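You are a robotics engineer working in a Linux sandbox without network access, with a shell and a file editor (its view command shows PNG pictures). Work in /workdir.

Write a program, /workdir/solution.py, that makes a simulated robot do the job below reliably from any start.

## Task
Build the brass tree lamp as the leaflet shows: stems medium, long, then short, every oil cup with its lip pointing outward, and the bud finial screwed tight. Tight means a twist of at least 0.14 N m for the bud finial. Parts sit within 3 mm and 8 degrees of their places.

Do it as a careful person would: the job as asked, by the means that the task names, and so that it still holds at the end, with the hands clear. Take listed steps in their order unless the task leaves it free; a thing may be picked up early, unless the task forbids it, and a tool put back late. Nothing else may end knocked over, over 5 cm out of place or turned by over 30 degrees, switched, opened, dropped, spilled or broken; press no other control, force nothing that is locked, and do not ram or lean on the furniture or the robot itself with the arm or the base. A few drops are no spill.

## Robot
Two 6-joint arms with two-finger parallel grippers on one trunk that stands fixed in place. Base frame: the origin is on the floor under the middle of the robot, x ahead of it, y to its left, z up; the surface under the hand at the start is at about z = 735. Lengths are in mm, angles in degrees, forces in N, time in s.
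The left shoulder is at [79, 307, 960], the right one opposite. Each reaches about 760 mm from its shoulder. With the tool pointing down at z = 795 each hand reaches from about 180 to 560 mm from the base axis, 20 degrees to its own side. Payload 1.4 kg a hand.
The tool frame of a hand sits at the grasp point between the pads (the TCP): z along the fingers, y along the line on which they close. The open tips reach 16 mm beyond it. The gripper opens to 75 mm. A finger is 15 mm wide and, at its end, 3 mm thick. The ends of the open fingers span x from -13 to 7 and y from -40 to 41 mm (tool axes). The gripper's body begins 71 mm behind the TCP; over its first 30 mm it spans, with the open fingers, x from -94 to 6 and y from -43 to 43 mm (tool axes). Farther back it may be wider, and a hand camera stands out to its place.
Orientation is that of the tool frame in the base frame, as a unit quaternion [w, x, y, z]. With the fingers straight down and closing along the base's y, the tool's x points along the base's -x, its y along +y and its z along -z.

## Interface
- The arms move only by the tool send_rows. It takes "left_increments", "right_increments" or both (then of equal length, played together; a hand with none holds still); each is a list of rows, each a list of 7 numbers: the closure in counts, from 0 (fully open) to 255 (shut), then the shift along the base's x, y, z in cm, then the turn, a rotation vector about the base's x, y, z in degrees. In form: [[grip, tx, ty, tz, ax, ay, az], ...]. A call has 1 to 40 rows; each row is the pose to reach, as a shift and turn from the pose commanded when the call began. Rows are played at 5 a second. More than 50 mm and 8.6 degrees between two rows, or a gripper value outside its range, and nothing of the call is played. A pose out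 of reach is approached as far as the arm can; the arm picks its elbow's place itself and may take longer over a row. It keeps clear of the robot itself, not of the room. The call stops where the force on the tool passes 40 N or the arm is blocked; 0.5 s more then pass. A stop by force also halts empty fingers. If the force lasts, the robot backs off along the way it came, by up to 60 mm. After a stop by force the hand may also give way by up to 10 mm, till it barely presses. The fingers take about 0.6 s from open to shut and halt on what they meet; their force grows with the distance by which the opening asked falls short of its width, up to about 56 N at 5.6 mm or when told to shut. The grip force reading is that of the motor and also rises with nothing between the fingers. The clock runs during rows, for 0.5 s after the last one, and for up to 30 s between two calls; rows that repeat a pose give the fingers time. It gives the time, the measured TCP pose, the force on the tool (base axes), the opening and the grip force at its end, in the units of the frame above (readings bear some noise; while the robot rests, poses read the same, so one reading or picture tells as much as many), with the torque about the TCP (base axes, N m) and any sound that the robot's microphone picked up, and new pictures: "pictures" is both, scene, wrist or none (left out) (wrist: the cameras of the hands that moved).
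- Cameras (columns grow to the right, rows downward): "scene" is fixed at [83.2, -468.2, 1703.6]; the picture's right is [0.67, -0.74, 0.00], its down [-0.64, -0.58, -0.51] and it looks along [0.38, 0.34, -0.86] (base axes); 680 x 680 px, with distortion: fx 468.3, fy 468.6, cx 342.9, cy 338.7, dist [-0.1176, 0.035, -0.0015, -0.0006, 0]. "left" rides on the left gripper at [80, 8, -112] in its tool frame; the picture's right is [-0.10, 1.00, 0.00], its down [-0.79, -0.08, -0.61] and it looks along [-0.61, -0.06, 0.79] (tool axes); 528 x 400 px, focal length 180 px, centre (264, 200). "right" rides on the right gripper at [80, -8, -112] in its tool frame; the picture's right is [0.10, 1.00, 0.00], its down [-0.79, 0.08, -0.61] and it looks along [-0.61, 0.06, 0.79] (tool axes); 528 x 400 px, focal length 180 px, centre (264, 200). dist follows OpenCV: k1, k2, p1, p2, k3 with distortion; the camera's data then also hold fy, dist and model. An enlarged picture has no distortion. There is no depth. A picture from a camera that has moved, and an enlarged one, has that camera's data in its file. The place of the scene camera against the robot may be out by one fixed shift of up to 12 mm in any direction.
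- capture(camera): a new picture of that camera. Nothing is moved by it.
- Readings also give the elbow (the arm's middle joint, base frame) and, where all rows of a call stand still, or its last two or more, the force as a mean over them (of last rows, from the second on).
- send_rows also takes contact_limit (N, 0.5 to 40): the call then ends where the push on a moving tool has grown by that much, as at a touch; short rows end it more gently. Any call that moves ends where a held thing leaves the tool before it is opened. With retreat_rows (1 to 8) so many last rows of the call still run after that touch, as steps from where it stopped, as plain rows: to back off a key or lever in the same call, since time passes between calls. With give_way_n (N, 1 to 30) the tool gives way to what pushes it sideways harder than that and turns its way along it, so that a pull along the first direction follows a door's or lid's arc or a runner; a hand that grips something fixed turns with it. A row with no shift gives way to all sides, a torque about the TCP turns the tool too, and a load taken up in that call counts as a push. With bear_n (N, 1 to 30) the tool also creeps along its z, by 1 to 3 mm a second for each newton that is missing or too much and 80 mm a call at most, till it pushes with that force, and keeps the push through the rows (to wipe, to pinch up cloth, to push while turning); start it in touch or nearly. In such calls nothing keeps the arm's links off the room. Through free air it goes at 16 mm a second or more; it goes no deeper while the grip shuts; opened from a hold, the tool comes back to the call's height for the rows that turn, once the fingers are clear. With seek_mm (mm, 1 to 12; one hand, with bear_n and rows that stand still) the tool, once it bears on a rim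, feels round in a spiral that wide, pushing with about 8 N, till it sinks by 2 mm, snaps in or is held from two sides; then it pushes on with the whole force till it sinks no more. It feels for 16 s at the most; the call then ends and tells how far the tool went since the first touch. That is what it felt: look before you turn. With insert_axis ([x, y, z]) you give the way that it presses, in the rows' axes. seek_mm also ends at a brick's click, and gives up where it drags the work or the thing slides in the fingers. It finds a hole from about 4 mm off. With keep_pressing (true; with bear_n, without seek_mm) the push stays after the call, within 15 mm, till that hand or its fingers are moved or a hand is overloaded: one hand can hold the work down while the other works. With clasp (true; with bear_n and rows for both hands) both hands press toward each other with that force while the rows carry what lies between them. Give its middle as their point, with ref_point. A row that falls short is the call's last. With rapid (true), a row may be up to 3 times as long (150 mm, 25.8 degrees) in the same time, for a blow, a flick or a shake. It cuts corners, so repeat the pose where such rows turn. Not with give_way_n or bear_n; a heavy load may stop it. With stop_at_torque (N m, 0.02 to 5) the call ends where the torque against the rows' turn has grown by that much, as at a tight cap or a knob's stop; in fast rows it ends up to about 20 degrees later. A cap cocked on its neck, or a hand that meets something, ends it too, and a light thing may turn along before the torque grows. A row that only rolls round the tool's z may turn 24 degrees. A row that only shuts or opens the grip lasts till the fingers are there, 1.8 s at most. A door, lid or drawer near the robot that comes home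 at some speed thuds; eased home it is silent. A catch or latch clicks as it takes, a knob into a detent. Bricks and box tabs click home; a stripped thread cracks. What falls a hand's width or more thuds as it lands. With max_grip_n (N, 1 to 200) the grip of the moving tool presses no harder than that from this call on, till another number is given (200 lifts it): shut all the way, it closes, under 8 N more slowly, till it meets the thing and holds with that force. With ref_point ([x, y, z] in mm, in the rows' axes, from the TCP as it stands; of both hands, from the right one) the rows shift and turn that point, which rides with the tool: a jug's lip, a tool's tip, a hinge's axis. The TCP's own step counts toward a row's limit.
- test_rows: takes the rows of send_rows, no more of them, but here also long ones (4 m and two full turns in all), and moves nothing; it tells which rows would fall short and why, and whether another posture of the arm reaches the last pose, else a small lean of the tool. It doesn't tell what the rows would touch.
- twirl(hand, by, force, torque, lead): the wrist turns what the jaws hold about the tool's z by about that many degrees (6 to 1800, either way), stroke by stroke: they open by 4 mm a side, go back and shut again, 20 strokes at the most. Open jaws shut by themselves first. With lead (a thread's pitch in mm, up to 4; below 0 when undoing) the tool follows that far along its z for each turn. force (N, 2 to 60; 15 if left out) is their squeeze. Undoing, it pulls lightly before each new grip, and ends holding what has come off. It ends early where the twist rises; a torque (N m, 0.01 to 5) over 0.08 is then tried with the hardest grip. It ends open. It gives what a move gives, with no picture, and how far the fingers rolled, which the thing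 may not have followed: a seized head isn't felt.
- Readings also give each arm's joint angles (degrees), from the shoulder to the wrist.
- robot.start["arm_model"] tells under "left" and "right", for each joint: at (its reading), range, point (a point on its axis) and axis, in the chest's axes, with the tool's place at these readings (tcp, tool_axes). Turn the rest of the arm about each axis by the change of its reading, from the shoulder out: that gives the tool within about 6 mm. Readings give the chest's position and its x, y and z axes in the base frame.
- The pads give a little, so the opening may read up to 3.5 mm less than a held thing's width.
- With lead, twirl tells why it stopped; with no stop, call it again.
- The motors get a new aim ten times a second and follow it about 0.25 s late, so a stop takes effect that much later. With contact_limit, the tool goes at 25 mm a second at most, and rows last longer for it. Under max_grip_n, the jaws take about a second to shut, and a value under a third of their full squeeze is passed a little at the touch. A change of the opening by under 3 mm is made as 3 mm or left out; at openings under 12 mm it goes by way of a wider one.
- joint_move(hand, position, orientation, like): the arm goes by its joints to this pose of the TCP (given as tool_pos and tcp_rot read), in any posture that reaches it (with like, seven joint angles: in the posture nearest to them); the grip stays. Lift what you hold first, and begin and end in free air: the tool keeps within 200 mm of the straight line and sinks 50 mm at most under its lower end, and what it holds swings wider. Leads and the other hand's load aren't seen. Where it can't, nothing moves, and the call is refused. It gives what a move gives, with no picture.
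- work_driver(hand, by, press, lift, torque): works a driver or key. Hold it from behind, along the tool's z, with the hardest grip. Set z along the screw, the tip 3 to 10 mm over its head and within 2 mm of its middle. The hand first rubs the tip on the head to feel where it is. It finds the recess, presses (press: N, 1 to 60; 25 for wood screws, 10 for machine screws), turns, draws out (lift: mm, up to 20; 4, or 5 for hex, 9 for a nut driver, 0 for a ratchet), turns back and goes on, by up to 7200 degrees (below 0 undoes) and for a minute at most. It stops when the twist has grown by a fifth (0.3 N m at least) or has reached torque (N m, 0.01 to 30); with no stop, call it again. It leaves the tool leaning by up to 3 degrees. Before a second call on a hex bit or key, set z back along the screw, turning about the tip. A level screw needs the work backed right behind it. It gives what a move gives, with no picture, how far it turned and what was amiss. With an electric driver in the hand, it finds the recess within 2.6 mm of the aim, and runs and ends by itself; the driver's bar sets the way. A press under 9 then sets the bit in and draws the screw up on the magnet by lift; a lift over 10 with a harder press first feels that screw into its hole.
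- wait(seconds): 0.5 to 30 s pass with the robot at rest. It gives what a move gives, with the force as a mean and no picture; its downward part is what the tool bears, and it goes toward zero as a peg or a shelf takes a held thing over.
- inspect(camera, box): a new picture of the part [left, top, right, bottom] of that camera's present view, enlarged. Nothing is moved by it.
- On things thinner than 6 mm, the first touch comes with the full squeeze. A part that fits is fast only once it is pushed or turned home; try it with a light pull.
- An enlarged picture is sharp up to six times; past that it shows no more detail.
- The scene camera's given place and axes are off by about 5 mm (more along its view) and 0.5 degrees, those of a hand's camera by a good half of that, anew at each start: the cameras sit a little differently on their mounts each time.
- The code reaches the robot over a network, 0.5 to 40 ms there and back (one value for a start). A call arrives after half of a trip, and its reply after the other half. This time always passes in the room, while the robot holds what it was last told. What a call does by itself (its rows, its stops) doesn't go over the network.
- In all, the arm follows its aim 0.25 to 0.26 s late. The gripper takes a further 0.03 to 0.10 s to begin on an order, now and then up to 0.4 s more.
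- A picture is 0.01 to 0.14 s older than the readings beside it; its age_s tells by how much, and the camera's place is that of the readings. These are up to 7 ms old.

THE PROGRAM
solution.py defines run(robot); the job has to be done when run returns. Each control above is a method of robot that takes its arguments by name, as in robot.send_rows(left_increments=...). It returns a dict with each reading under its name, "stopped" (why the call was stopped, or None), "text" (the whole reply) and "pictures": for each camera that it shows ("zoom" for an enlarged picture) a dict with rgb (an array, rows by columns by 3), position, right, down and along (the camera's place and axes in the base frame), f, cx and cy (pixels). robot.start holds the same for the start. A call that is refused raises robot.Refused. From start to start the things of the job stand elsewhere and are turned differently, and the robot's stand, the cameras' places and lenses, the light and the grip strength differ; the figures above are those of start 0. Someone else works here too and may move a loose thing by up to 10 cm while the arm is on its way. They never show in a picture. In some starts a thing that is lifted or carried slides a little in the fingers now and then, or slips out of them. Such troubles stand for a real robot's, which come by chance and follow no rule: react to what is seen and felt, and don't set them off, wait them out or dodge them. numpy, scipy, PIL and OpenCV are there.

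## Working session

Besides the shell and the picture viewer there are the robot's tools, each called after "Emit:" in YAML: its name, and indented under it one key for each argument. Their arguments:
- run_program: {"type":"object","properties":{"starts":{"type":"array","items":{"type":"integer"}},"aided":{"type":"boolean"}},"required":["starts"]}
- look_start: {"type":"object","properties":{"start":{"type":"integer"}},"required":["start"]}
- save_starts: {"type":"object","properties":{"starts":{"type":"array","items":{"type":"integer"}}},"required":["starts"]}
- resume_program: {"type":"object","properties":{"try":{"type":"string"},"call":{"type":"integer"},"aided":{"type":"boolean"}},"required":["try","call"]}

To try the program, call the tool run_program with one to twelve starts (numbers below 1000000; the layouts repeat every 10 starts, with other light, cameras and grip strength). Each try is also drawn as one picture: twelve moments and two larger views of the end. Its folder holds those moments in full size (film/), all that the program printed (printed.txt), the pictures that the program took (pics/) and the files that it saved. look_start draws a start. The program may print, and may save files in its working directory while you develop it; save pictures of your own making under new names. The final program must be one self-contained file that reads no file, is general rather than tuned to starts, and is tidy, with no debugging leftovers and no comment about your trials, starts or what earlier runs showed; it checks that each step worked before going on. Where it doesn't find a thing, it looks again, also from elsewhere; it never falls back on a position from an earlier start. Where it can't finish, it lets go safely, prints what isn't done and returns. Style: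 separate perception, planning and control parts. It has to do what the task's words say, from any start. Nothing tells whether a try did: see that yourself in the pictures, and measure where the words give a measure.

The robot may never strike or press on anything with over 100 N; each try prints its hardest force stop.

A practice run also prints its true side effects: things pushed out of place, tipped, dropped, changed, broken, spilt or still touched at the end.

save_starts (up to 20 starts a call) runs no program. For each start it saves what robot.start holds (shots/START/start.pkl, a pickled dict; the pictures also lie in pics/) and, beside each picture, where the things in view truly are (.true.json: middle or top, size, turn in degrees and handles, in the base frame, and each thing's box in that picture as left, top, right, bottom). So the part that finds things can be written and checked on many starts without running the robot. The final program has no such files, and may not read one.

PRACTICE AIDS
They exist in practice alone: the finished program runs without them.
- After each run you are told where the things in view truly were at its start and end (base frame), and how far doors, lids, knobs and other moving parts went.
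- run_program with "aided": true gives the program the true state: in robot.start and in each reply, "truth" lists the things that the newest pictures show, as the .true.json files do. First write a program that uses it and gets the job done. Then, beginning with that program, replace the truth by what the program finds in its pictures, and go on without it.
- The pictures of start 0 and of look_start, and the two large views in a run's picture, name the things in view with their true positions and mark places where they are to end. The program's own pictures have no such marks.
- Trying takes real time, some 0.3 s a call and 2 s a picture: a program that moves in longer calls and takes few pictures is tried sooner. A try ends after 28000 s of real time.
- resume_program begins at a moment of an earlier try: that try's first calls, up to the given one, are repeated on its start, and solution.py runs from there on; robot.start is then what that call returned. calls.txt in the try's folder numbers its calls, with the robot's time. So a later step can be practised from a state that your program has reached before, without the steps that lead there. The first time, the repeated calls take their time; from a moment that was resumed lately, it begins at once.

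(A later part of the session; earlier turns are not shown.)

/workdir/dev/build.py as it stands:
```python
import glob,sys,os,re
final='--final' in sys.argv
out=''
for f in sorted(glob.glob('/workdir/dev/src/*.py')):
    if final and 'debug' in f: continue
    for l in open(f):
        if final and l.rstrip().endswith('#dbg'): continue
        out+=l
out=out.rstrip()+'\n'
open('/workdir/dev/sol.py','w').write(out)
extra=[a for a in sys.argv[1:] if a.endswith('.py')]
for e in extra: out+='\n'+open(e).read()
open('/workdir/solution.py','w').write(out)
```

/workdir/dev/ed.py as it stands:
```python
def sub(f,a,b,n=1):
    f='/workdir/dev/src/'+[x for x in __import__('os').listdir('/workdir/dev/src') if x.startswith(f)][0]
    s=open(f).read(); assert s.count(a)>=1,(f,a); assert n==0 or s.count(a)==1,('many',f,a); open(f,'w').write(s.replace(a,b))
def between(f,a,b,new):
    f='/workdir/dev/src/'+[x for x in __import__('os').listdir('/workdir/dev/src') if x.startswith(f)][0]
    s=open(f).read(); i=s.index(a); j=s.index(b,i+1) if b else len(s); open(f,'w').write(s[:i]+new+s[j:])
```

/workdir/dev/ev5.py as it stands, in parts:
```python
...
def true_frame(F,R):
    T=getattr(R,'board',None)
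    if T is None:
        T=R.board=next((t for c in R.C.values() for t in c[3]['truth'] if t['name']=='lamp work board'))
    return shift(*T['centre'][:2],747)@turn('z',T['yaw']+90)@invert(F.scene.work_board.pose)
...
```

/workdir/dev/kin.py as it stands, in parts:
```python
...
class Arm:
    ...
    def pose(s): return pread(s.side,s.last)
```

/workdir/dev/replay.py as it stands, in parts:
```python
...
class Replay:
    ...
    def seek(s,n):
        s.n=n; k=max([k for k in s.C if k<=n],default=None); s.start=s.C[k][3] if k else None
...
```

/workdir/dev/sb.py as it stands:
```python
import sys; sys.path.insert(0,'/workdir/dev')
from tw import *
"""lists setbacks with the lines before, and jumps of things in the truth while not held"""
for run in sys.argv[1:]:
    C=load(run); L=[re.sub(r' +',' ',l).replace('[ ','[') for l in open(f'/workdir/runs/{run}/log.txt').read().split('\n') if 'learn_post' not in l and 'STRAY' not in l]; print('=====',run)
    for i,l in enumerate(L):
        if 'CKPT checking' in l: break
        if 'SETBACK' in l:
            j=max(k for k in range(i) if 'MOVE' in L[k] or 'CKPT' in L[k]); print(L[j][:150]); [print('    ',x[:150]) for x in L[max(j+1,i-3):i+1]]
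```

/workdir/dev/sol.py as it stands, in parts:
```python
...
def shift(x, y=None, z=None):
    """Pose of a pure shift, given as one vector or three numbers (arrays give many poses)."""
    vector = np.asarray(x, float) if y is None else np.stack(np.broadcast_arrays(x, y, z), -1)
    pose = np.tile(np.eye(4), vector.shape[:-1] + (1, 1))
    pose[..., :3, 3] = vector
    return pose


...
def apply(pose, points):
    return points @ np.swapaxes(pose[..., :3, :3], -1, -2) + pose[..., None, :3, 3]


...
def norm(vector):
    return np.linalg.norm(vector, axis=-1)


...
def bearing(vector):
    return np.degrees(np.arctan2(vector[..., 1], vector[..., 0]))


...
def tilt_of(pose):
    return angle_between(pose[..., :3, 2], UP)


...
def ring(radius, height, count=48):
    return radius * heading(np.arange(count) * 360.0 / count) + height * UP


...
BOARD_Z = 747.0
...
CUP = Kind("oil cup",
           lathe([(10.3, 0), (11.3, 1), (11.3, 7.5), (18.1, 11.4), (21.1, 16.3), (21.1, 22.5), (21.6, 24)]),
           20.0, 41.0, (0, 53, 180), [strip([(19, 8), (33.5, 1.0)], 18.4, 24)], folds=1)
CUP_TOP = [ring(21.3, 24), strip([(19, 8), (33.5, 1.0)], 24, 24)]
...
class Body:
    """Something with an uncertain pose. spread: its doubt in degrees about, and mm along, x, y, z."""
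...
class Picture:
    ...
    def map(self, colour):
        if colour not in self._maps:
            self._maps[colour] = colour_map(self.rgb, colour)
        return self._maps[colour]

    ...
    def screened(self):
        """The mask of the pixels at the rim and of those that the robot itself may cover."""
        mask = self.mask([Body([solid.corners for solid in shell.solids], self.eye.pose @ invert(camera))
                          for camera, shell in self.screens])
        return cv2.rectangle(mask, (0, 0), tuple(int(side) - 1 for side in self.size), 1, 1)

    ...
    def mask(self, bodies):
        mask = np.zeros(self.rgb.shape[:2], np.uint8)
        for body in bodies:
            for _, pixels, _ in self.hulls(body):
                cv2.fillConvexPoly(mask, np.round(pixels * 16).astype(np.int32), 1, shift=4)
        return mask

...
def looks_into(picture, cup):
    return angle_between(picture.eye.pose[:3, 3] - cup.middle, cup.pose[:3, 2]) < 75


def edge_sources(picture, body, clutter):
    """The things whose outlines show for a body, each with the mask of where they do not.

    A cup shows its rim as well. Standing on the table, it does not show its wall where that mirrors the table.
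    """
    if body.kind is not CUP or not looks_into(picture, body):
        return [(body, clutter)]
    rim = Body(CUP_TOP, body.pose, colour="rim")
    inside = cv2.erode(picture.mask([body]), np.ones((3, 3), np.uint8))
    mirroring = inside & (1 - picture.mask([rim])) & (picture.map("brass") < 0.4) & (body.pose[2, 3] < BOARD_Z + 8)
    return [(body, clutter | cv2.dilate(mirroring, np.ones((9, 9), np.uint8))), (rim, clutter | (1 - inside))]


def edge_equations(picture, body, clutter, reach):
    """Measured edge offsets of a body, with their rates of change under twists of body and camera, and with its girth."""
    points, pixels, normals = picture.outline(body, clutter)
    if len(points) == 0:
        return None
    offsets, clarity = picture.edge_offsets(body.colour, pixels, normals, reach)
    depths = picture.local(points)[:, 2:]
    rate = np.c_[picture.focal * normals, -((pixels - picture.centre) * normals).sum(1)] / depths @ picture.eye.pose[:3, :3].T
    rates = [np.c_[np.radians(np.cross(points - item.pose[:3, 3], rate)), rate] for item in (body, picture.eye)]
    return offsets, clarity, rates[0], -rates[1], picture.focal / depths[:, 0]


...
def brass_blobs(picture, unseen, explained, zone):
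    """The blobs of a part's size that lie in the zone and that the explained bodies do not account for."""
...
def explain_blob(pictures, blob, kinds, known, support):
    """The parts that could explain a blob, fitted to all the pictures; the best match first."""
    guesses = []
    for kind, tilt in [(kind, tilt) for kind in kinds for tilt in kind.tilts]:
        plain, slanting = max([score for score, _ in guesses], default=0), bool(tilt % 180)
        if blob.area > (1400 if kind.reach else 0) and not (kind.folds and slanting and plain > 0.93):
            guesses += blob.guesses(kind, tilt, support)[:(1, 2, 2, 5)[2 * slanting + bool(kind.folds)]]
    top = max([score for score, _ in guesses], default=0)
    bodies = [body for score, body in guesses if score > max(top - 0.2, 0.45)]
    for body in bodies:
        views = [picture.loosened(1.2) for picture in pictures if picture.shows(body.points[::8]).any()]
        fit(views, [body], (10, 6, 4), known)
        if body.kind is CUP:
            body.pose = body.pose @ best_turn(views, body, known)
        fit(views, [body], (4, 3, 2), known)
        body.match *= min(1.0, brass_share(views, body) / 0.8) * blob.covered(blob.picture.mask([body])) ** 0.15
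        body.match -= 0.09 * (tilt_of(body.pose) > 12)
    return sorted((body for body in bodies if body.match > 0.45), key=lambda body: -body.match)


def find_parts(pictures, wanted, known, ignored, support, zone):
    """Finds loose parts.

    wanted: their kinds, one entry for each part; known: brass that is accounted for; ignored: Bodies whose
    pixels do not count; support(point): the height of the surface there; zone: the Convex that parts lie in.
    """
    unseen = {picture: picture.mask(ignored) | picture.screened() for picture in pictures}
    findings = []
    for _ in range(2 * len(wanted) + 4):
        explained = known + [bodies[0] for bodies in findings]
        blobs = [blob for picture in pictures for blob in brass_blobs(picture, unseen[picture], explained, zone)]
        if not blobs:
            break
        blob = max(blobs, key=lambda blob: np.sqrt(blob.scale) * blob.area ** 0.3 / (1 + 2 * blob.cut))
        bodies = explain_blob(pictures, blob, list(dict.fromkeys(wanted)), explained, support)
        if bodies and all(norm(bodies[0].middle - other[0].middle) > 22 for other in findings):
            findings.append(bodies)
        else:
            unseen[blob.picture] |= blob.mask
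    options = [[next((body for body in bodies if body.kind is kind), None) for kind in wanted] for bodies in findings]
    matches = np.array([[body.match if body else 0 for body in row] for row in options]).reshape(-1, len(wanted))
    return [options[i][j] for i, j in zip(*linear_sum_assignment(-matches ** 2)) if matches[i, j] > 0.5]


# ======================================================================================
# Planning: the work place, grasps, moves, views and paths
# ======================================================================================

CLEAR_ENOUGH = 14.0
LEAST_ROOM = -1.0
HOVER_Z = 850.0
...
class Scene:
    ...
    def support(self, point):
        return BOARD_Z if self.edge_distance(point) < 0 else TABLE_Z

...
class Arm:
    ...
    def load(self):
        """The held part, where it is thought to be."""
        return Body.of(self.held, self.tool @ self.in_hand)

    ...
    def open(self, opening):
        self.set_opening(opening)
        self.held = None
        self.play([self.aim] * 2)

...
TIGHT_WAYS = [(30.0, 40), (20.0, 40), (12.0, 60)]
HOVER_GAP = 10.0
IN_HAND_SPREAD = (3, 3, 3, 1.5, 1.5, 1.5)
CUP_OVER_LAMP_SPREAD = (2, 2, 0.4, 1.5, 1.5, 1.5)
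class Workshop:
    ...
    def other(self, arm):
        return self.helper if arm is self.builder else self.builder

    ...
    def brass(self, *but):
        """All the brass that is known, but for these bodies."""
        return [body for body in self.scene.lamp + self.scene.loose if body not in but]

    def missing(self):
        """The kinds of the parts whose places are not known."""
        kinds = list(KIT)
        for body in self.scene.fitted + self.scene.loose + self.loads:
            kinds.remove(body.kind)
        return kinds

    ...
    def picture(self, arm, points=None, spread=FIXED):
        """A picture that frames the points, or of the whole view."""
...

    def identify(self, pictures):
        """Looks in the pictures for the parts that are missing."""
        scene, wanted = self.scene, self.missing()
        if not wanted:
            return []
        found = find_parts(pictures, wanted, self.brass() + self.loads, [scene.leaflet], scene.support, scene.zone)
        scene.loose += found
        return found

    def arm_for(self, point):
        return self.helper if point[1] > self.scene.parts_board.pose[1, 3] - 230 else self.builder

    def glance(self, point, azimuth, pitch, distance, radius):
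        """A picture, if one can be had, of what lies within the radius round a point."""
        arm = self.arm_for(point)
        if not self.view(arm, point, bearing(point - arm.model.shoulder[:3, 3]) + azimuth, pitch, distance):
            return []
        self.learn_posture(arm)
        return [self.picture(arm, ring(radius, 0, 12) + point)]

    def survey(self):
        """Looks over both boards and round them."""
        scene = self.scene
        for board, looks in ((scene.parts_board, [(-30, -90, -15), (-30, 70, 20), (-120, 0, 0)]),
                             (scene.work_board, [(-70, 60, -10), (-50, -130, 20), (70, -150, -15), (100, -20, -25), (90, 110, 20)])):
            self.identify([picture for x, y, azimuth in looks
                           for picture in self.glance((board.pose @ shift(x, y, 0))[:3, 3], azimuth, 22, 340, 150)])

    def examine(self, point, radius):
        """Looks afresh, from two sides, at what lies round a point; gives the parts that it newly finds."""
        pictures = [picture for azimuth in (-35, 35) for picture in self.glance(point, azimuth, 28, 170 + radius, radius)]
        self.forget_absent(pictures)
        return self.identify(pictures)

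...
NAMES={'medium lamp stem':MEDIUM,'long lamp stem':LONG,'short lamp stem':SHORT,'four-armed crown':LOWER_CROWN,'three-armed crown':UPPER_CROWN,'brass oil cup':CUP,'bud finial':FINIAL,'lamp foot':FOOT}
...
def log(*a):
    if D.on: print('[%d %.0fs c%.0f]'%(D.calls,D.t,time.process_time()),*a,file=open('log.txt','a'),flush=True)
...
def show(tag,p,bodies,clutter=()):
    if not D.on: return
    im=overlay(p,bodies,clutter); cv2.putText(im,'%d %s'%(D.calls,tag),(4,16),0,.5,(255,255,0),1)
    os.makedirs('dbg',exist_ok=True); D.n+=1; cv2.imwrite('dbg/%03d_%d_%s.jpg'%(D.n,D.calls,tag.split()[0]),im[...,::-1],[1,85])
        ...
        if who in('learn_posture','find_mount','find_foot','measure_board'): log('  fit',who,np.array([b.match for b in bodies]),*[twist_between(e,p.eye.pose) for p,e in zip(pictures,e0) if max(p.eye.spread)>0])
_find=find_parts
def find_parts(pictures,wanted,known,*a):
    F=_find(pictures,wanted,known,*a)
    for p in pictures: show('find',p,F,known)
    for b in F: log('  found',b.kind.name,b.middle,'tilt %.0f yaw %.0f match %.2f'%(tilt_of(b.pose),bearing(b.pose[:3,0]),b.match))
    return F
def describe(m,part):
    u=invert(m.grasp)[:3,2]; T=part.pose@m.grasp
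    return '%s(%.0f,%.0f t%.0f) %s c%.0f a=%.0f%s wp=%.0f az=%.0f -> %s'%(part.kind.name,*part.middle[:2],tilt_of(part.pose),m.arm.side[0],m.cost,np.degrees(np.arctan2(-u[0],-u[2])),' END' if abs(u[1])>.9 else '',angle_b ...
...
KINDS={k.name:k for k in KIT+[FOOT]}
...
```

View /workdir/view/a.png

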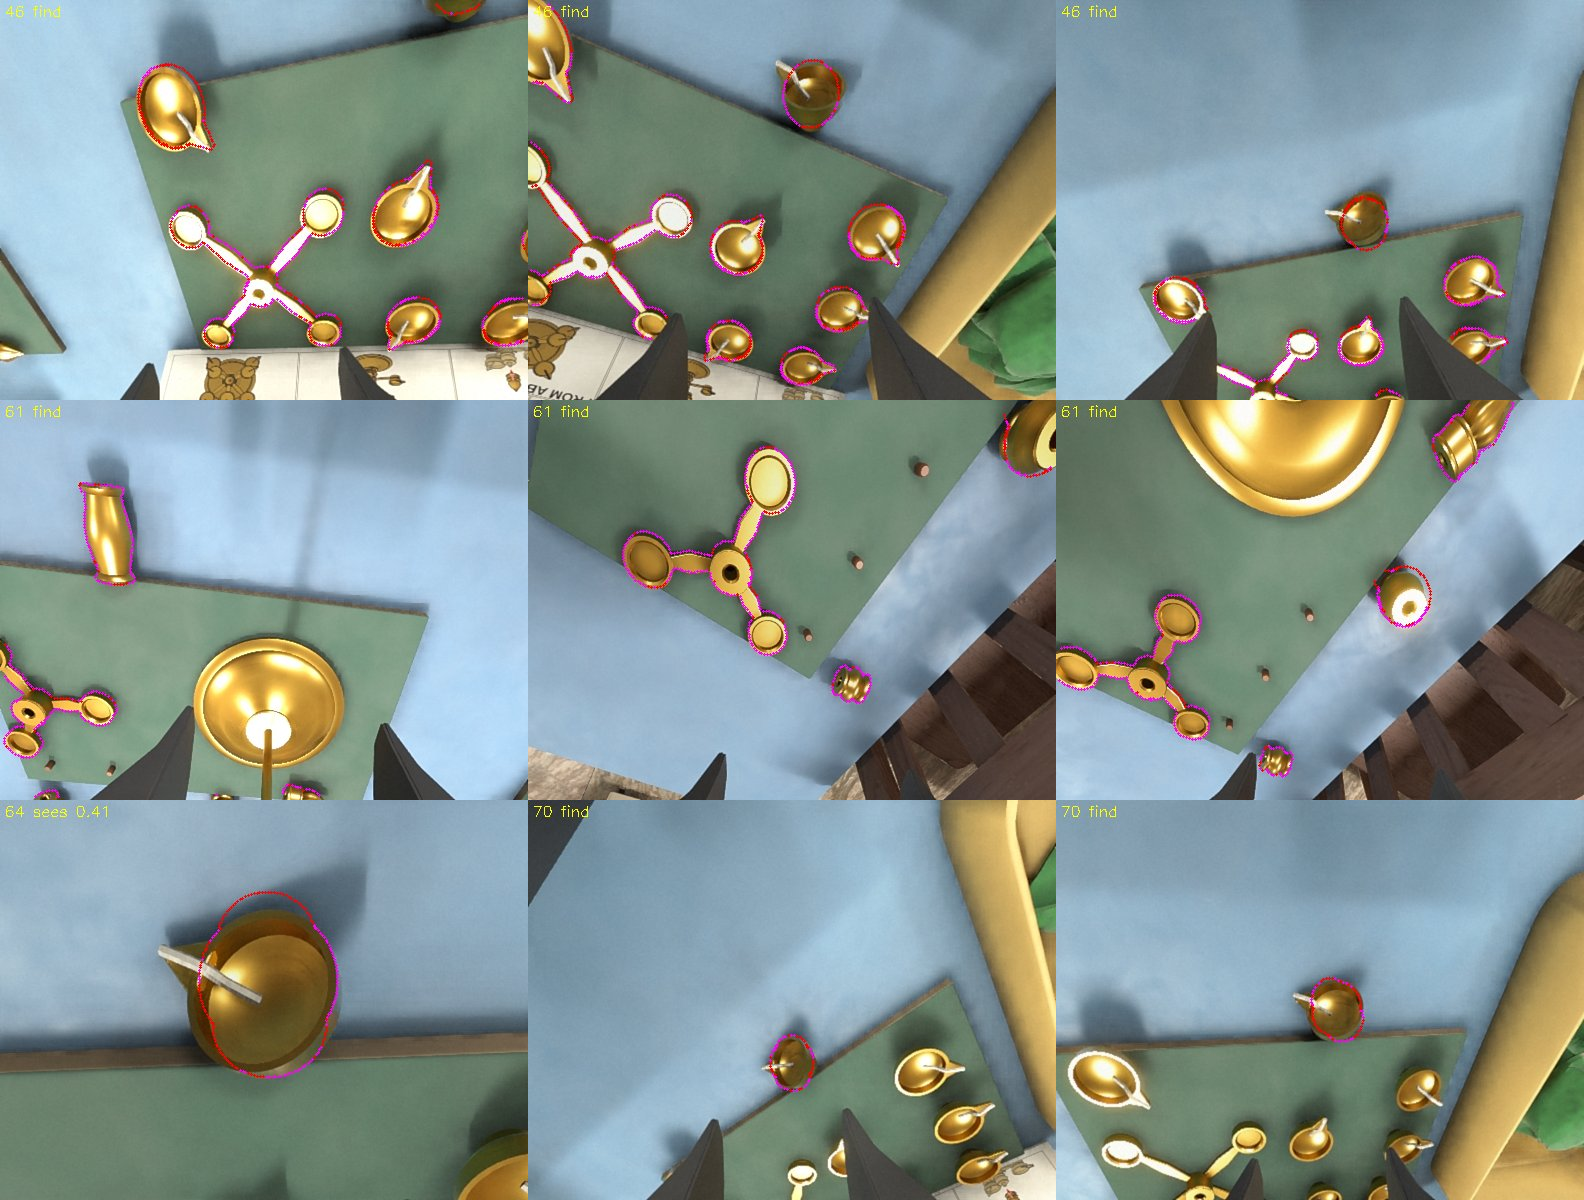

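```bash
cd /workdir/dev; cat ld.py; cat > ev8.py <<'EOF'
"""ev8.py runs: identification in the recorded surveys against truth"""
from ev5 import *
def survey_pictures(run):
    R=Replay('/workdir/runs/'+run); ck=sorted(int(os.path.basename(f)[:-4]) for f in glob.glob(f'/workdir/runs/{run}/ck/*.pkl'))[1]
    class U(pickle.Unpickler):
        def persistent_load(s,i): return KINDS[i[1:]] if i[0]=='K' else R if i=='R' else globals()[i[1:]]
    A=U(open(f'/workdir/runs/{run}/ck/{ck}.pkl','rb')).load(); shop=A.shop; shop.scene.loose=[]
    first=[int(l[1:].split()[0]) for l in open(f'/workdir/runs/{run}/log.txt') if 'measure_board' in l][-1]; G={'left':[],'right':[]}
    for n in range(first+1,ck+1):
        if R.names[n-1]=='inspect':
            R.seek(n-1); side=[k for k in R.C[max(k for k in R.C if k<n)][2] if k.endswith('increments')][0].split('_')[0]
            for arm in shop.arms: arm.reply=R.start
            G[side].append(shop.picture(shop.builder if side=='right' else shop.helper,ring(50,0,4)))
    T={}
    for n in sorted(R.C):
        if n<=ck:
            for t in R.C[n][3]['truth']:
                if t['name'] in NAMES and t['name']!='lamp foot': T[t['name'],tuple(np.round(t['centre']))]=t
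    return A,R,G,list(T.values())
if __name__=='__main__':
    exec(os.environ.get('X',''),sys.modules['ld'].__dict__); M=[]
    old=ld.explain_blob; got=[]
    ld.explain_blob=lambda *a:(got.append((a[1],old(*a))),got[-1][1])[1]
    for run in sys.argv[1:]:
        A,R,G,T=survey_pictures(run); W=true_frame(A,R); got.clear(); t0=time.time()
        for side in G: A.shop.identify(G[side])
        near=lambda p:min(T,key=lambda t:norm(np.array(t['centre'][:2])-apply(W,p[None])[0][:2]))
        for blob,B in got:
            t=near(B[0].middle if B else blob.spot); k=NAMES[t['name']]; d=norm(np.array(t['centre'][:2])-apply(W,blob.spot[None])[0][:2])
            ok=lambda b:b.kind is k and abs(min(tilt_of(b.pose),180-tilt_of(b.pose) if k.reversible else 999)-min(t['tilt'],180-t['tilt']))<20
            a=max([b.match for b in B if ok(b)],default=0); o=max([b for b in B if not ok(b)],key=lambda b:b.match,default=None); om=o.match if o else .45
            if B: M.append((a,a-om))
            if os.environ.get('ALL') or (B and (a-om<.15 or a<.65)): print(run[-2:],t['name'][:14],'t%d'%t['tilt'],'d%.0f'%d,'true %.2f'%a,'other',o and (o.kind.name,'t%.0f %.2f'%(tilt_of(o.pose),o.match)))
        bad=[(b.kind.name,near(b.middle)['name']) for b in A.scene.loose if NAMES[near(b.middle)['name']] is not b.kind]
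        if bad or A.shop.missing(): print('   ',run,'WRONG',bad,'missing',[k.name for k in A.shop.missing()])
    M=np.array(M); print(len(M),'true mean %.2f min %.2f margin mean %.2f'%(M[:,0].mean(),M[:,0].min(),M[:,1].mean()),np.sort(M[:,1])[:12])
EOF
cat > par.sh <<'EOF'
#!/bin/bash
# par.sh script: runs it on two halves of the recorded runs
cd /workdir/dev
python3 $1 017_start21 017_start22 018_start30 018_start31 018_start33 019_start42 019_start45 019_start47 > /tmp/p1.txt 2>&1 &
python3 $1 017_start25 017_start29 018_start34 018_start36 018_start38 019_start43 019_start48 019_start49 > /tmp/p2.txt 2>&1
wait; cat /tmp/p1.txt /tmp/p2.txt | cut -c1-170
EOF
chmod +x par.sh; time ./par.sh ev8.py
```

```text
import sys,io,contextlib,glob,os
sys.path.insert(0,'/workdir/dev')
src=open('/workdir/dev/sol.py').read(); exec(compile(src,'sol.py','exec'))
import json
def cam_pose(c): return make_pose(Rotation.from_matrix(np.array([c['right'],c['down'],c['along']]).T).as_matrix(),c['position'])
class FakeRobot:
    start={'right_tool_pos':0}
def state(run,n=None):
    f=sorted(glob.glob(run+'/ck/*.pkl'),key=lambda f:int(os.path.basename(f)[:-4]))[0] if n is None else f'{run}/ck/{n}.pkl'
    return restore(FakeRobot(),f)
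def calls(run):
    out={}; f=open(run+'/calls.pkl','rb')
    try:
        while 1: c=pickle.load(f); out[c[0]]=c[1:]
    except EOFError: return out
def pic(A,f,side=None,opening=75.,spread=FIXED):
    c=json.load(open(f[:-4]+'.json')); P=cam_pose(c)
    arm=A.shop.builder if (side or ('left' if 'left' in f else 'right'))=='right' else A.shop.helper
    q=arm.model.read_joints(P@invert(arm.read_mount))
    p=Picture(cv2.imread(f)[...,::-1].copy(),c['f'],(c['cx']-.5,c['cy']-.5),Body([],arm.model.camera(q),spread),[i for i in hand_shells(arm.model.tool(q),opening) if i[1] is not CAMERA],(),A.scene.ledges); p.joints=q; p.arm=arm
    return p
21 brass oil cup t0 d3 true 0.92 other ('oil cup', 't179 0.77')
21 brass oil cup t0 d12 true 0.94 other ('oil cup', 't178 0.80')
21 brass oil cup t0 d11 true 0.90 other ('oil cup', 't179 0.76')
21 brass oil cup t0 d4 true 0.89 other ('oil cup', 't176 0.74')
21 brass oil cup t0 d10 true 0.93 other ('oil cup', 't59 0.79')
21 brass oil cup t0 d14 true 0.88 other ('oil cup', 't60 0.79')
21 bud finial t90 d9 true 0.85 other ('bud finial', 't130 0.85')
21 four-armed cro t0 d207 true 0.00 other ('long stem', 't88 0.60')
22 brass oil cup t0 d12 true 0.94 other ('oil cup', 't26 0.85')
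22 brass oil cup t0 d2 true 0.90 other ('oil cup', 't38 0.81')
22 brass oil cup t0 d13 true 0.87 other ('oil cup', 't44 0.81')
22 brass oil cup t56 d8 true 0.54 other ('medium stem', 't0 0.48')
22 brass oil cup t0 d9 true 0.88 other ('oil cup', 't57 0.83')
22 short lamp ste t90 d4 true 0.83 other ('bud finial', 't114 0.72')
22 bud finial t90 d6 true 0.77 other ('bud finial', 't136 0.71')
30 brass oil cup t0 d11 true 0.92 other ('oil cup', 't50 0.82')
30 brass oil cup t55 d9 true 0.64 other ('medium stem', 't0 0.62')
30 brass oil cup t0 d10 true 0.89 other ('oil cup', 't176 0.76')
30 brass oil cup t0 d7 true 0.92 other ('oil cup', 't57 0.81')
30 brass oil cup t0 d10 true 0.93 other ('oil cup', 't59 0.82')
31 brass oil cup t0 d10 true 0.95 other ('oil cup', 't25 0.81')
31 brass oil cup t0 d8 true 0.92 other ('oil cup', 't178 0.77')
31 brass oil cup t0 d6 true 0.89 other ('oil cup', 't175 0.74')
31 brass oil cup t0 d12 true 0.88 other ('oil cup', 't59 0.79')
31 bud finial t90 d8 true 0.86 other ('bud finial', 't130 0.84')
31 short lamp ste t90 d6 true 0.53 other ('bud finial', 't125 0.71')
33 brass oil cup t0 d6 true 0.91 other ('oil cup', 't176 0.77')
33 brass oil cup t56 d12 true 0.62 other ('medium stem', 't0 0.61')
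33 brass oil cup t0 d15 true 0.90 other ('oil cup', 't52 0.77')
33 brass oil cup t0 d14 true 0.92 other ('oil cup', 't62 0.82')
33 four-armed cro t0 d214 true 0.00 other ('long stem', 't99 0.53')
42 brass oil cup t0 d13 true 0.92 other ('oil cup', 't175 0.79')
42 brass oil cup t0 d4 true 0.92 other ('oil cup', 't40 0.77')
42 brass oil cup t0 d15 true 0.92 other ('oil cup', 't47 0.82')
42 brass oil cup t56 d3 true 0.51 other ('bud finial', 't0 0.47')
42 brass oil cup t0 d12 true 0.92 other ('oil cup', 't56 0.81')
42 brass oil cup t0 d14 true 0.92 other ('oil cup', 't51 0.80')
42 three-armed cr t0 d20 true 0.84 other ('short stem', 't0 0.74')
42 short lamp ste t90 d4 true 0.87 other ('bud finial', 't107 0.79')
42 bud finial t90 d6 true 0.78 other ('bud finial', 't136 0.71')
42 bud finial t90 d185 true 0.00 other ('long stem', 't84 0.49')
45 brass oil cup t56 d3 true 0.66 other ('medium stem', 't0 0.68')
45 medium lamp st t0 d3 true 0.00 other ('oil cup', 't42 0.71')
45 short lamp ste t90 d3 true 0.83 other ('bud finial', 't125 0.69')
    019_start45 WRONG [('medium stem', 'brass oil cup'), ('oil cup', 'medium lamp stem')] missing []
47 brass oil cup t0 d12 true 0.87 other ('oil cup', 't41 0.79')
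47 brass oil cup t56 d2 true 0.69 other ('medium stem', 't0 0.65')
47 brass oil cup t0 d12 true 0.90 other ('oil cup', 't58 0.80')
47 brass oil cup t0 d12 true 0.93 other ('oil cup', 't54 0.81')
47 brass oil cup t0 d13 true 0.92 other ('oil cup', 't57 0.84')
47 medium lamp st t75 d1 true 0.79 other ('medium stem', 't0 0.72')
47 bud finial t127 d11 true 0.00 other ('bud finial', 't127 0.87')
107 true mean 0.84 min 0.00 margin mean 0.16 [-0.87 -0.71 -0.6  -0.53 -0.49 -0.18 -0.01  0.01  0.01  0.02  0.02  0.03]
25 brass oil cup t56 d4 true 0.62 other ('medium stem', 't0 0.67')
25 brass oil cup t0 d9 true 0.89 other ('oil cup', 't59 0.78')
25 brass oil cup t0 d7 true 0.92 other ('oil cup', 't58 0.81')
25 brass oil cup t0 d11 true 0.90 other ('oil cup', 't64 0.82')
25 medium lamp st t0 d2 true 0.00 other ('oil cup', 't43 0.70')
    017_start25 WRONG [('medium stem', 'brass oil cup'), ('oil cup', 'medium lamp stem')] missing []
29 brass oil cup t0 d3 true 0.94 other ('oil cup', 't177 0.79')
29 brass oil cup t0 d12 true 0.86 other ('oil cup', 't179 0.76')
29 brass oil cup t56 d4 true 0.70 other ('medium stem', 't0 0.64')
29 brass oil cup t0 d14 true 0.88 other ('oil cup', 't55 0.80')
29 brass oil cup t0 d13 true 0.85 other ('oil cup', 't60 0.75')
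29 short lamp ste t0 d5 true 0.93 other ('bud finial', 't0 0.82')
34 brass oil cup t0 d7 true 0.95 other ('oil cup', 't175 0.80')
34 brass oil cup t0 d14 true 0.91 other ('oil cup', 't45 0.81')
34 brass oil cup t43 d4 true 0.81 other ('oil cup', 't0 0.69')
34 brass oil cup t56 d7 true 0.74 other ('oil cup', 't177 0.66')
34 brass oil cup t0 d16 true 0.89 other ('oil cup', 't57 0.82')
34 brass oil cup t0 d10 true 0.90 other ('oil cup', 't56 0.76')
34 brass oil cup t0 d14 true 0.92 other ('oil cup', 't53 0.81')
34 bud finial t90 d3 true 0.83 other ('bud finial', 't114 0.73')
34 short lamp ste t90 d2 true 0.51 other ('bud finial', 't136 0.67')
36 brass oil cup t0 d4 true 0.96 other ('oil cup', 't177 0.83')
36 brass oil cup t0 d13 true 0.92 other ('oil cup', 't46 0.80')
36 brass oil cup t0 d10 true 0.90 other ('oil cup', 't177 0.77')
36 brass oil cup t0 d13 true 0.91 other ('oil cup', 't56 0.81')
36 brass oil cup t0 d13 true 0.93 other ('oil cup', 't54 0.81')
36 bud finial t90 d6 true 0.80 other ('bud finial', 't113 0.70')
38 brass oil cup t0 d8 true 0.95 other ('oil cup', 't175 0.83')
38 brass oil cup t0 d17 true 0.88 other ('oil cup', 't41 0.77')
38 brass oil cup t0 d15 true 0.89 other ('oil cup', 't50 0.78')
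38 brass oil cup t0 d13 true 0.89 other ('oil cup', 't54 0.78')
38 brass oil cup t0 d11 true 0.92 other ('oil cup', 't61 0.82')
38 brass oil cup t0 d14 true 0.89 other ('oil cup', 't60 0.82')
38 bud finial t90 d4 true 0.82 other ('bud finial', 't124 0.68')
43 brass oil cup t0 d8 true 0.84 other ('oil cup', 't175 0.75')
43 brass oil cup t56 d12 true 0.68 other ('medium stem', 't0 0.60')
43 brass oil cup t0 d16 true 0.92 other ('oil cup', 't49 0.78')
43 brass oil cup t0 d18 true 0.90 other ('oil cup', 't59 0.81')
48 brass oil cup t0 d5 true 0.96 other ('oil cup', 't179 0.84')
48 brass oil cup t0 d13 true 0.91 other ('oil cup', 't41 0.77')
48 brass oil cup t0 d8 true 0.89 other ('oil cup', 't53 0.78')
48 brass oil cup t0 d10 true 0.91 other ('oil cup', 't64 0.81')
49 brass oil cup t0 d12 true 0.90 other ('oil cup', 't178 0.76')
49 brass oil cup t56 d3 true 0.70 other ('medium stem', 't0 0.64')
49 brass oil cup t0 d5 true 0.89 other ('oil cup', 't177 0.74')
49 brass oil cup t0 d13 true 0.90 other ('oil cup', 't56 0.81')
49 brass oil cup t0 d12 true 0.91 other ('oil cup', 't61 0.80')
49 three-armed cr t0 d42 true 0.00 other ('short stem', 't0 0.80')
49 short lamp ste t0 d4 true 0.94 other ('bud finial', 't0 0.82')
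105 true mean 0.88 min 0.00 margin mean 0.19 [-0.8  -0.7  -0.16 -0.05  0.06  0.07  0.07  0.07  0.08  0.08  0.08  0.08]
real	4m39.583s
user	8m9.790s
sys	0m0.504s
```

```bash
cd /workdir/dev; cat > e1.py <<'EOF'
from ed import *
between('c_','def edge_sources(','def edge_equations(','''def edge_sources(picture, body, clutter):
    """The things whose outlines show for a body, each with the mask of where they do not.

    An upright cup shows its lit rim as well. On the bare table, it does not show its wall where that mirrors the table.
    """
    if body.kind is not CUP or tilt_of(body.pose) > 25 or not looks_into(picture, body):
        return [(body, clutter)]
    rim = Body(CUP_TOP, body.pose, colour="rim")
    inside = cv2.erode(picture.mask([body]), np.ones((3, 3), np.uint8))
    mirroring = inside & (1 - picture.mask([rim])) & (picture.map("brass") < 0.4) & (body.pose[2, 3] < BOARD_Z - 4)
    return [(body, clutter | cv2.dilate(mirroring, np.ones((9, 9), np.uint8))), (rim, clutter | (1 - inside))]


''')
sub('c_','[:(1, 2, 2, 5)[2 * slanting + bool(kind.folds)]]','[:(1, 2, 4, 5)[2 * slanting + bool(kind.folds)]]')
between('c_','def find_parts(',None,'''def find_parts(pictures, wanted, known, ignored, support, zone):
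    """Finds loose parts; gives for each the Bodies that it might be, the likeliest first.

    wanted: their kinds, one entry for each part; known: brass that is accounted for; ignored: Bodies whose
    pixels do not count; support(point): the height of the surface there; zone: the Convex that parts lie in.
    """
    unseen = {picture: picture.mask(ignored) | picture.screened() for picture in pictures}
    findings = []
    for _ in range(2 * len(wanted) + 4):
        explained = known + [bodies[0] for bodies in findings]
        blobs = [blob for picture in pictures for blob in brass_blobs(picture, unseen[picture], explained, zone)]
        if not blobs:
            break
        blob = max(blobs, key=lambda blob: np.sqrt(blob.scale) * blob.area ** 0.3 / (1 + 2 * blob.cut))
        bodies = explain_blob(pictures, blob, list(dict.fromkeys(wanted)), explained, support)
        if bodies and all(norm(bodies[0].middle - other[0].middle) > 22 for other in findings):
            findings.append(bodies)
        else:
            unseen[blob.picture] |= blob.mask
    return findings


def assign_kinds(findings, wanted):
    """One Body from each finding at the most, so that together they best make up the wanted kinds."""
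    options = [[next((body for body in bodies if body.kind is kind), None) for kind in wanted] for bodies in findings]
    matches = np.array([[body.match if body else 0 for body in row] for row in options]).reshape(-1, len(wanted))
    return [options[i][j] for i, j in zip(*linear_sum_assignment(-matches ** 2)) if matches[i, j] > 0.5]


''')
between('f_','    def identify(self','    def arm_for(','''    def identify(self, *picture_sets):
        """Looks for the parts that are missing, in sets of pictures that show different places."""
        scene, wanted, findings = self.scene, self.missing(), []
        if not wanted:
            return []
        for pictures in picture_sets:
            known = self.brass() + self.loads + [bodies[0] for bodies in findings]
            findings += find_parts(pictures, wanted, known, [scene.leaflet], scene.support, scene.zone)
        found = assign_kinds(findings, wanted)
        scene.loose += found
        [show('find', p, found, scene.lamp) for ps in picture_sets for p in ps]  #dbg
        [log('  found', b.kind.name, b.middle, 'tilt %.0f yaw %.0f match %.2f' % (tilt_of(b.pose), bearing(b.pose[:3, 0]), b.match)) for b in found]  #dbg
        return found

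''')
between('f_','    def survey(self','    def examine(self','''    def survey(self):
        """Looks over both boards and round them, and takes stock afresh."""
        scene, picture_sets = self.scene, []
        for board, looks in ((scene.parts_board, PARTS_BOARD_LOOKS), (scene.work_board, WORK_BOARD_LOOKS)):
            picture_sets.append([picture for x, y, azimuth in looks
                                 for picture in self.glance((board.pose @ shift(x, y, 0))[:3, 3], azimuth, 22, 340, 150)])
        scene.loose = []
        self.identify(*picture_sets)

''')
sub('f_','''HOVER_GAP = 10.0
''','''PARTS_BOARD_LOOKS = [(-30, -90, -15), (-30, 70, 20), (-120, 0, 0)]
WORK_BOARD_LOOKS = [(-70, 60, -10), (-50, -130, 20), (70, -150, -15), (100, -20, -25), (90, 110, 20)]
HOVER_GAP = 10.0
''')
between('y_','_find=find_parts','def describe','')
EOF
python3 e1.py; python3 build.py; sed -i 's/for side in G: A.shop.identify(G\[side\])/A.shop.identify(G["left"],G["right"])/; s/(a-om<.15 or a<.65)/(a-om<.12 or a<.65)/' ev8.py; time ./par.sh ev8.py
```

```text
21 brass oil cup t0 d3 true 0.88 other ('oil cup', 't179 0.77')
21 brass oil cup t0 d11 true 0.80 other ('oil cup', 't179 0.76')
21 brass oil cup t0 d4 true 0.86 other ('oil cup', 't176 0.74')
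21 brass oil cup t0 d14 true 0.87 other ('oil cup', 't74 0.76')
21 bud finial t90 d9 true 0.86 other ('bud finial', 't130 0.85')
21 four-armed cro t0 d207 true 0.00 other ('long stem', 't88 0.60')
22 brass oil cup t0 d12 true 0.93 other ('oil cup', 't29 0.83')
22 brass oil cup t0 d2 true 0.76 other ('oil cup', 't53 0.77')
22 brass oil cup t0 d13 true 0.86 other ('oil cup', 't53 0.85')
22 brass oil cup t0 d9 true 0.88 other ('oil cup', 't62 0.78')
22 short lamp ste t90 d4 true 0.83 other ('bud finial', 't71 0.74')
22 bud finial t90 d6 true 0.77 other ('bud finial', 't136 0.71')
30 brass oil cup t0 d11 true 0.93 other ('oil cup', 't59 0.81')
30 brass oil cup t55 d6 true 0.71 other ('medium stem', 't0 0.63')
30 brass oil cup t0 d10 true 0.87 other ('oil cup', 't176 0.76')
30 brass oil cup t0 d10 true 0.91 other ('oil cup', 't66 0.80')
31 brass oil cup t0 d4 true 0.87 other ('oil cup', 't178 0.77')
31 brass oil cup t0 d8 true 0.84 other ('oil cup', 't178 0.77')
31 brass oil cup t0 d12 true 0.88 other ('oil cup', 't71 0.77')
31 bud finial t90 d8 true 0.86 other ('bud finial', 't130 0.84')
31 short lamp ste t90 d6 true 0.78 other ('bud finial', 't125 0.71')
33 brass oil cup t0 d6 true 0.81 other ('oil cup', 't176 0.77')
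33 brass oil cup t0 d18 true 0.84 other ('oil cup', 't51 0.76')
33 brass oil cup t0 d15 true 0.89 other ('oil cup', 't64 0.78')
33 brass oil cup t0 d14 true 0.87 other ('oil cup', 't177 0.76')
33 brass oil cup t0 d14 true 0.88 other ('oil cup', 't77 0.79')
33 four-armed cro t0 d214 true 0.00 other ('bud finial', 't90 0.55')
42 brass oil cup t0 d4 true 0.78 other ('oil cup', 't53 0.79')
42 brass oil cup t0 d15 true 0.89 other ('oil cup', 't57 0.81')
42 brass oil cup t0 d17 true 0.90 other ('oil cup', 't63 0.80')
42 brass oil cup t0 d14 true 0.90 other ('oil cup', 't56 0.80')
42 three-armed cr t0 d20 true 0.84 other ('short stem', 't0 0.74')
42 short lamp ste t90 d4 true 0.87 other ('bud finial', 't107 0.79')
42 bud finial t90 d6 true 0.78 other ('bud finial', 't136 0.71')
42 bud finial t90 d185 true 0.00 other ('long stem', 't84 0.49')
45 brass oil cup t0 d12 true 0.76 other ('oil cup', 't178 0.72')
45 brass oil cup t56 d3 true 0.77 other ('medium stem', 't0 0.68')
47 brass oil cup t0 d12 true 0.86 other ('oil cup', 't50 0.81')
47 brass oil cup t0 d12 true 0.90 other ('oil cup', 't67 0.80')
47 brass oil cup t0 d13 true 0.94 other ('oil cup', 't72 0.82')
47 medium lamp st t75 d1 true 0.79 other ('medium stem', 't0 0.72')
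47 bud finial t127 d11 true 0.81 other ('bud finial', 't128 0.87')
107 true mean 0.86 min 0.00 margin mean 0.17 [-0.6  -0.55 -0.49 -0.05 -0.01 -0.01  0.01  0.01  0.02  0.03  0.04  0.04]
25 brass oil cup t0 d12 true 0.78 other ('oil cup', 't176 0.74')
25 brass oil cup t56 d4 true 0.76 other ('medium stem', 't0 0.67')
25 brass oil cup t0 d9 true 0.89 other ('oil cup', 't67 0.80')
25 brass oil cup t0 d7 true 0.92 other ('oil cup', 't62 0.81')
25 brass oil cup t0 d11 true 0.90 other ('oil cup', 't59 0.81')
29 brass oil cup t0 d3 true 0.91 other ('oil cup', 't177 0.79')
29 brass oil cup t0 d12 true 0.81 other ('oil cup', 't179 0.76')
29 brass oil cup t56 d4 true 0.75 other ('medium stem', 't0 0.64')
29 brass oil cup t0 d14 true 0.85 other ('oil cup', 't67 0.81')
29 brass oil cup t0 d13 true 0.84 other ('oil cup', 't71 0.76')
29 short lamp ste t0 d5 true 0.93 other ('bud finial', 't0 0.82')
34 brass oil cup t0 d7 true 0.92 other ('oil cup', 't175 0.80')
34 brass oil cup t0 d14 true 0.90 other ('oil cup', 't57 0.81')
34 brass oil cup t43 d4 true 0.77 other ('oil cup', 't0 0.69')
34 brass oil cup t56 d7 true 0.75 other ('oil cup', 't177 0.66')
34 brass oil cup t0 d16 true 0.87 other ('oil cup', 't67 0.82')
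34 brass oil cup t0 d14 true 0.91 other ('oil cup', 't62 0.81')
34 bud finial t90 d3 true 0.83 other ('bud finial', 't114 0.74')
36 brass oil cup t0 d4 true 0.93 other ('oil cup', 't177 0.83')
36 brass oil cup t0 d4 true 0.78 other ('oil cup', 't178 0.70')
36 brass oil cup t0 d13 true 0.91 other ('oil cup', 't57 0.82')
36 brass oil cup t0 d13 true 0.91 other ('oil cup', 't67 0.81')
36 brass oil cup t0 d13 true 0.92 other ('oil cup', 't63 0.81')
36 bud finial t90 d6 true 0.81 other ('bud finial', 't112 0.70')
38 brass oil cup t0 d8 true 0.94 other ('oil cup', 't175 0.83')
38 brass oil cup t0 d17 true 0.76 other ('oil cup', 't51 0.77')
38 brass oil cup t0 d15 true 0.89 other ('oil cup', 't61 0.80')
38 brass oil cup t0 d13 true 0.87 other ('oil cup', 't60 0.76')
38 brass oil cup t0 d14 true 0.86 other ('oil cup', 't78 0.76')
43 brass oil cup t0 d8 true 0.80 other ('oil cup', 't175 0.75')
43 brass oil cup t0 d21 true 0.85 other ('oil cup', 't51 0.76')
43 brass oil cup t0 d18 true 0.89 other ('oil cup', 't64 0.81')
48 brass oil cup t0 d5 true 0.94 other ('oil cup', 't179 0.84')
48 brass oil cup t0 d13 true 0.78 other ('oil cup', 't51 0.78')
48 brass oil cup t0 d8 true 0.88 other ('oil cup', 't56 0.77')
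49 brass oil cup t0 d3 true 0.88 other ('oil cup', 't179 0.79')
49 brass oil cup t0 d12 true 0.88 other ('oil cup', 't178 0.76')
49 brass oil cup t56 d3 true 0.75 other ('medium stem', 't0 0.64')
49 brass oil cup t0 d13 true 0.89 other ('oil cup', 't64 0.80')
49 brass oil cup t0 d12 true 0.89 other ('oil cup', 't69 0.78')
49 three-armed cr t0 d42 true 0.00 other ('short stem', 't0 0.80')
105 true mean 0.88 min 0.00 margin mean 0.19 [-0.8  -0.01 -0.    0.04  0.04  0.05  0.05  0.06  0.07  0.07  0.08  0.08]
real	6m35.366s
user	11m57.540s
sys	0m0.442s
```

```bash
cd /workdir/dev; cat > e1.py <<'EOF'
from ed import *
sub('c_','(body.pose[2, 3] < BOARD_Z - 4)','(body.pose[2, 3] < BOARD_Z + 8)')
sub('c_','On the bare table, it does not show its wall where that mirrors the table.','Low down, it does not show its wall where that mirrors the ground.')
EOF
python3 e1.py; python3 build.py; cd ..; (for r in 42 47 49; do python3 dev/replay.py runs/019_start$r; done > /tmp/r1.txt 2>&1 &) ; (for r in 43 48; do python3 dev/replay.py runs/019_start$r; done > /tmp/r2.txt 2>&1 &) ; python3 dev/sb.py 019_start43 | cut -c1-190 | head -60
```

```text
===== 019_start43
[613 773s c77] MOVE bud finial(408,-105 t0) r c8 a=45 wp=45 az=30 -> goal
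     [617 784s c77] look bud finial 0.51 [-0.15 -0.03 -0. 4. 3.6 1.2 ]
     [617 784s c77] SETBACK the bud finial is not where it was 
[714 973s c81] ==== CKPT stroke
     [715 979s c81] stroke 174.0 None [-0.44 0.46 2.8 -3.51 -0.36 -1.99] [-0.04 -0.84 -0.02]
     [718 985s c81] SETBACK the finial is not to be seen on the rod 
[718 985s c81] ==== CKPT tightening the finial
     [718 985s c81] SETBACK a pose is out of reach 
[718 985s c81] ==== CKPT tightening the finial
     [718 985s c81] SETBACK a pose is out of reach 
[718 985s c81] ==== CKPT tightening the finial
     [718 985s c81] SETBACK a pose is out of reach 
[718 985s c81] ==== CKPT tightening the finial
     [718 985s c81] SETBACK a pose is out of reach 
[718 985s c81] ==== CKPT tightening the finial
     [718 985s c81] SETBACK a pose is out of reach 
[718 985s c81] ==== CKPT tightening the finial
     [718 985s c81] SETBACK a pose is out of reach 
[718 985s c81] ==== CKPT tightening the finial
     [718 985s c81] SETBACK a pose is out of reach 
[718 985s c81] ==== CKPT tightening the finial
     [718 985s c81] SETBACK a pose is out of reach 
[718 985s c81] ==== CKPT tightening the finial
     [718 985s c81] SETBACK a pose is out of reach 
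[718 985s c81] ==== CKPT tightening the finial
     [718 985s c81] SETBACK a pose is out of reach 
```

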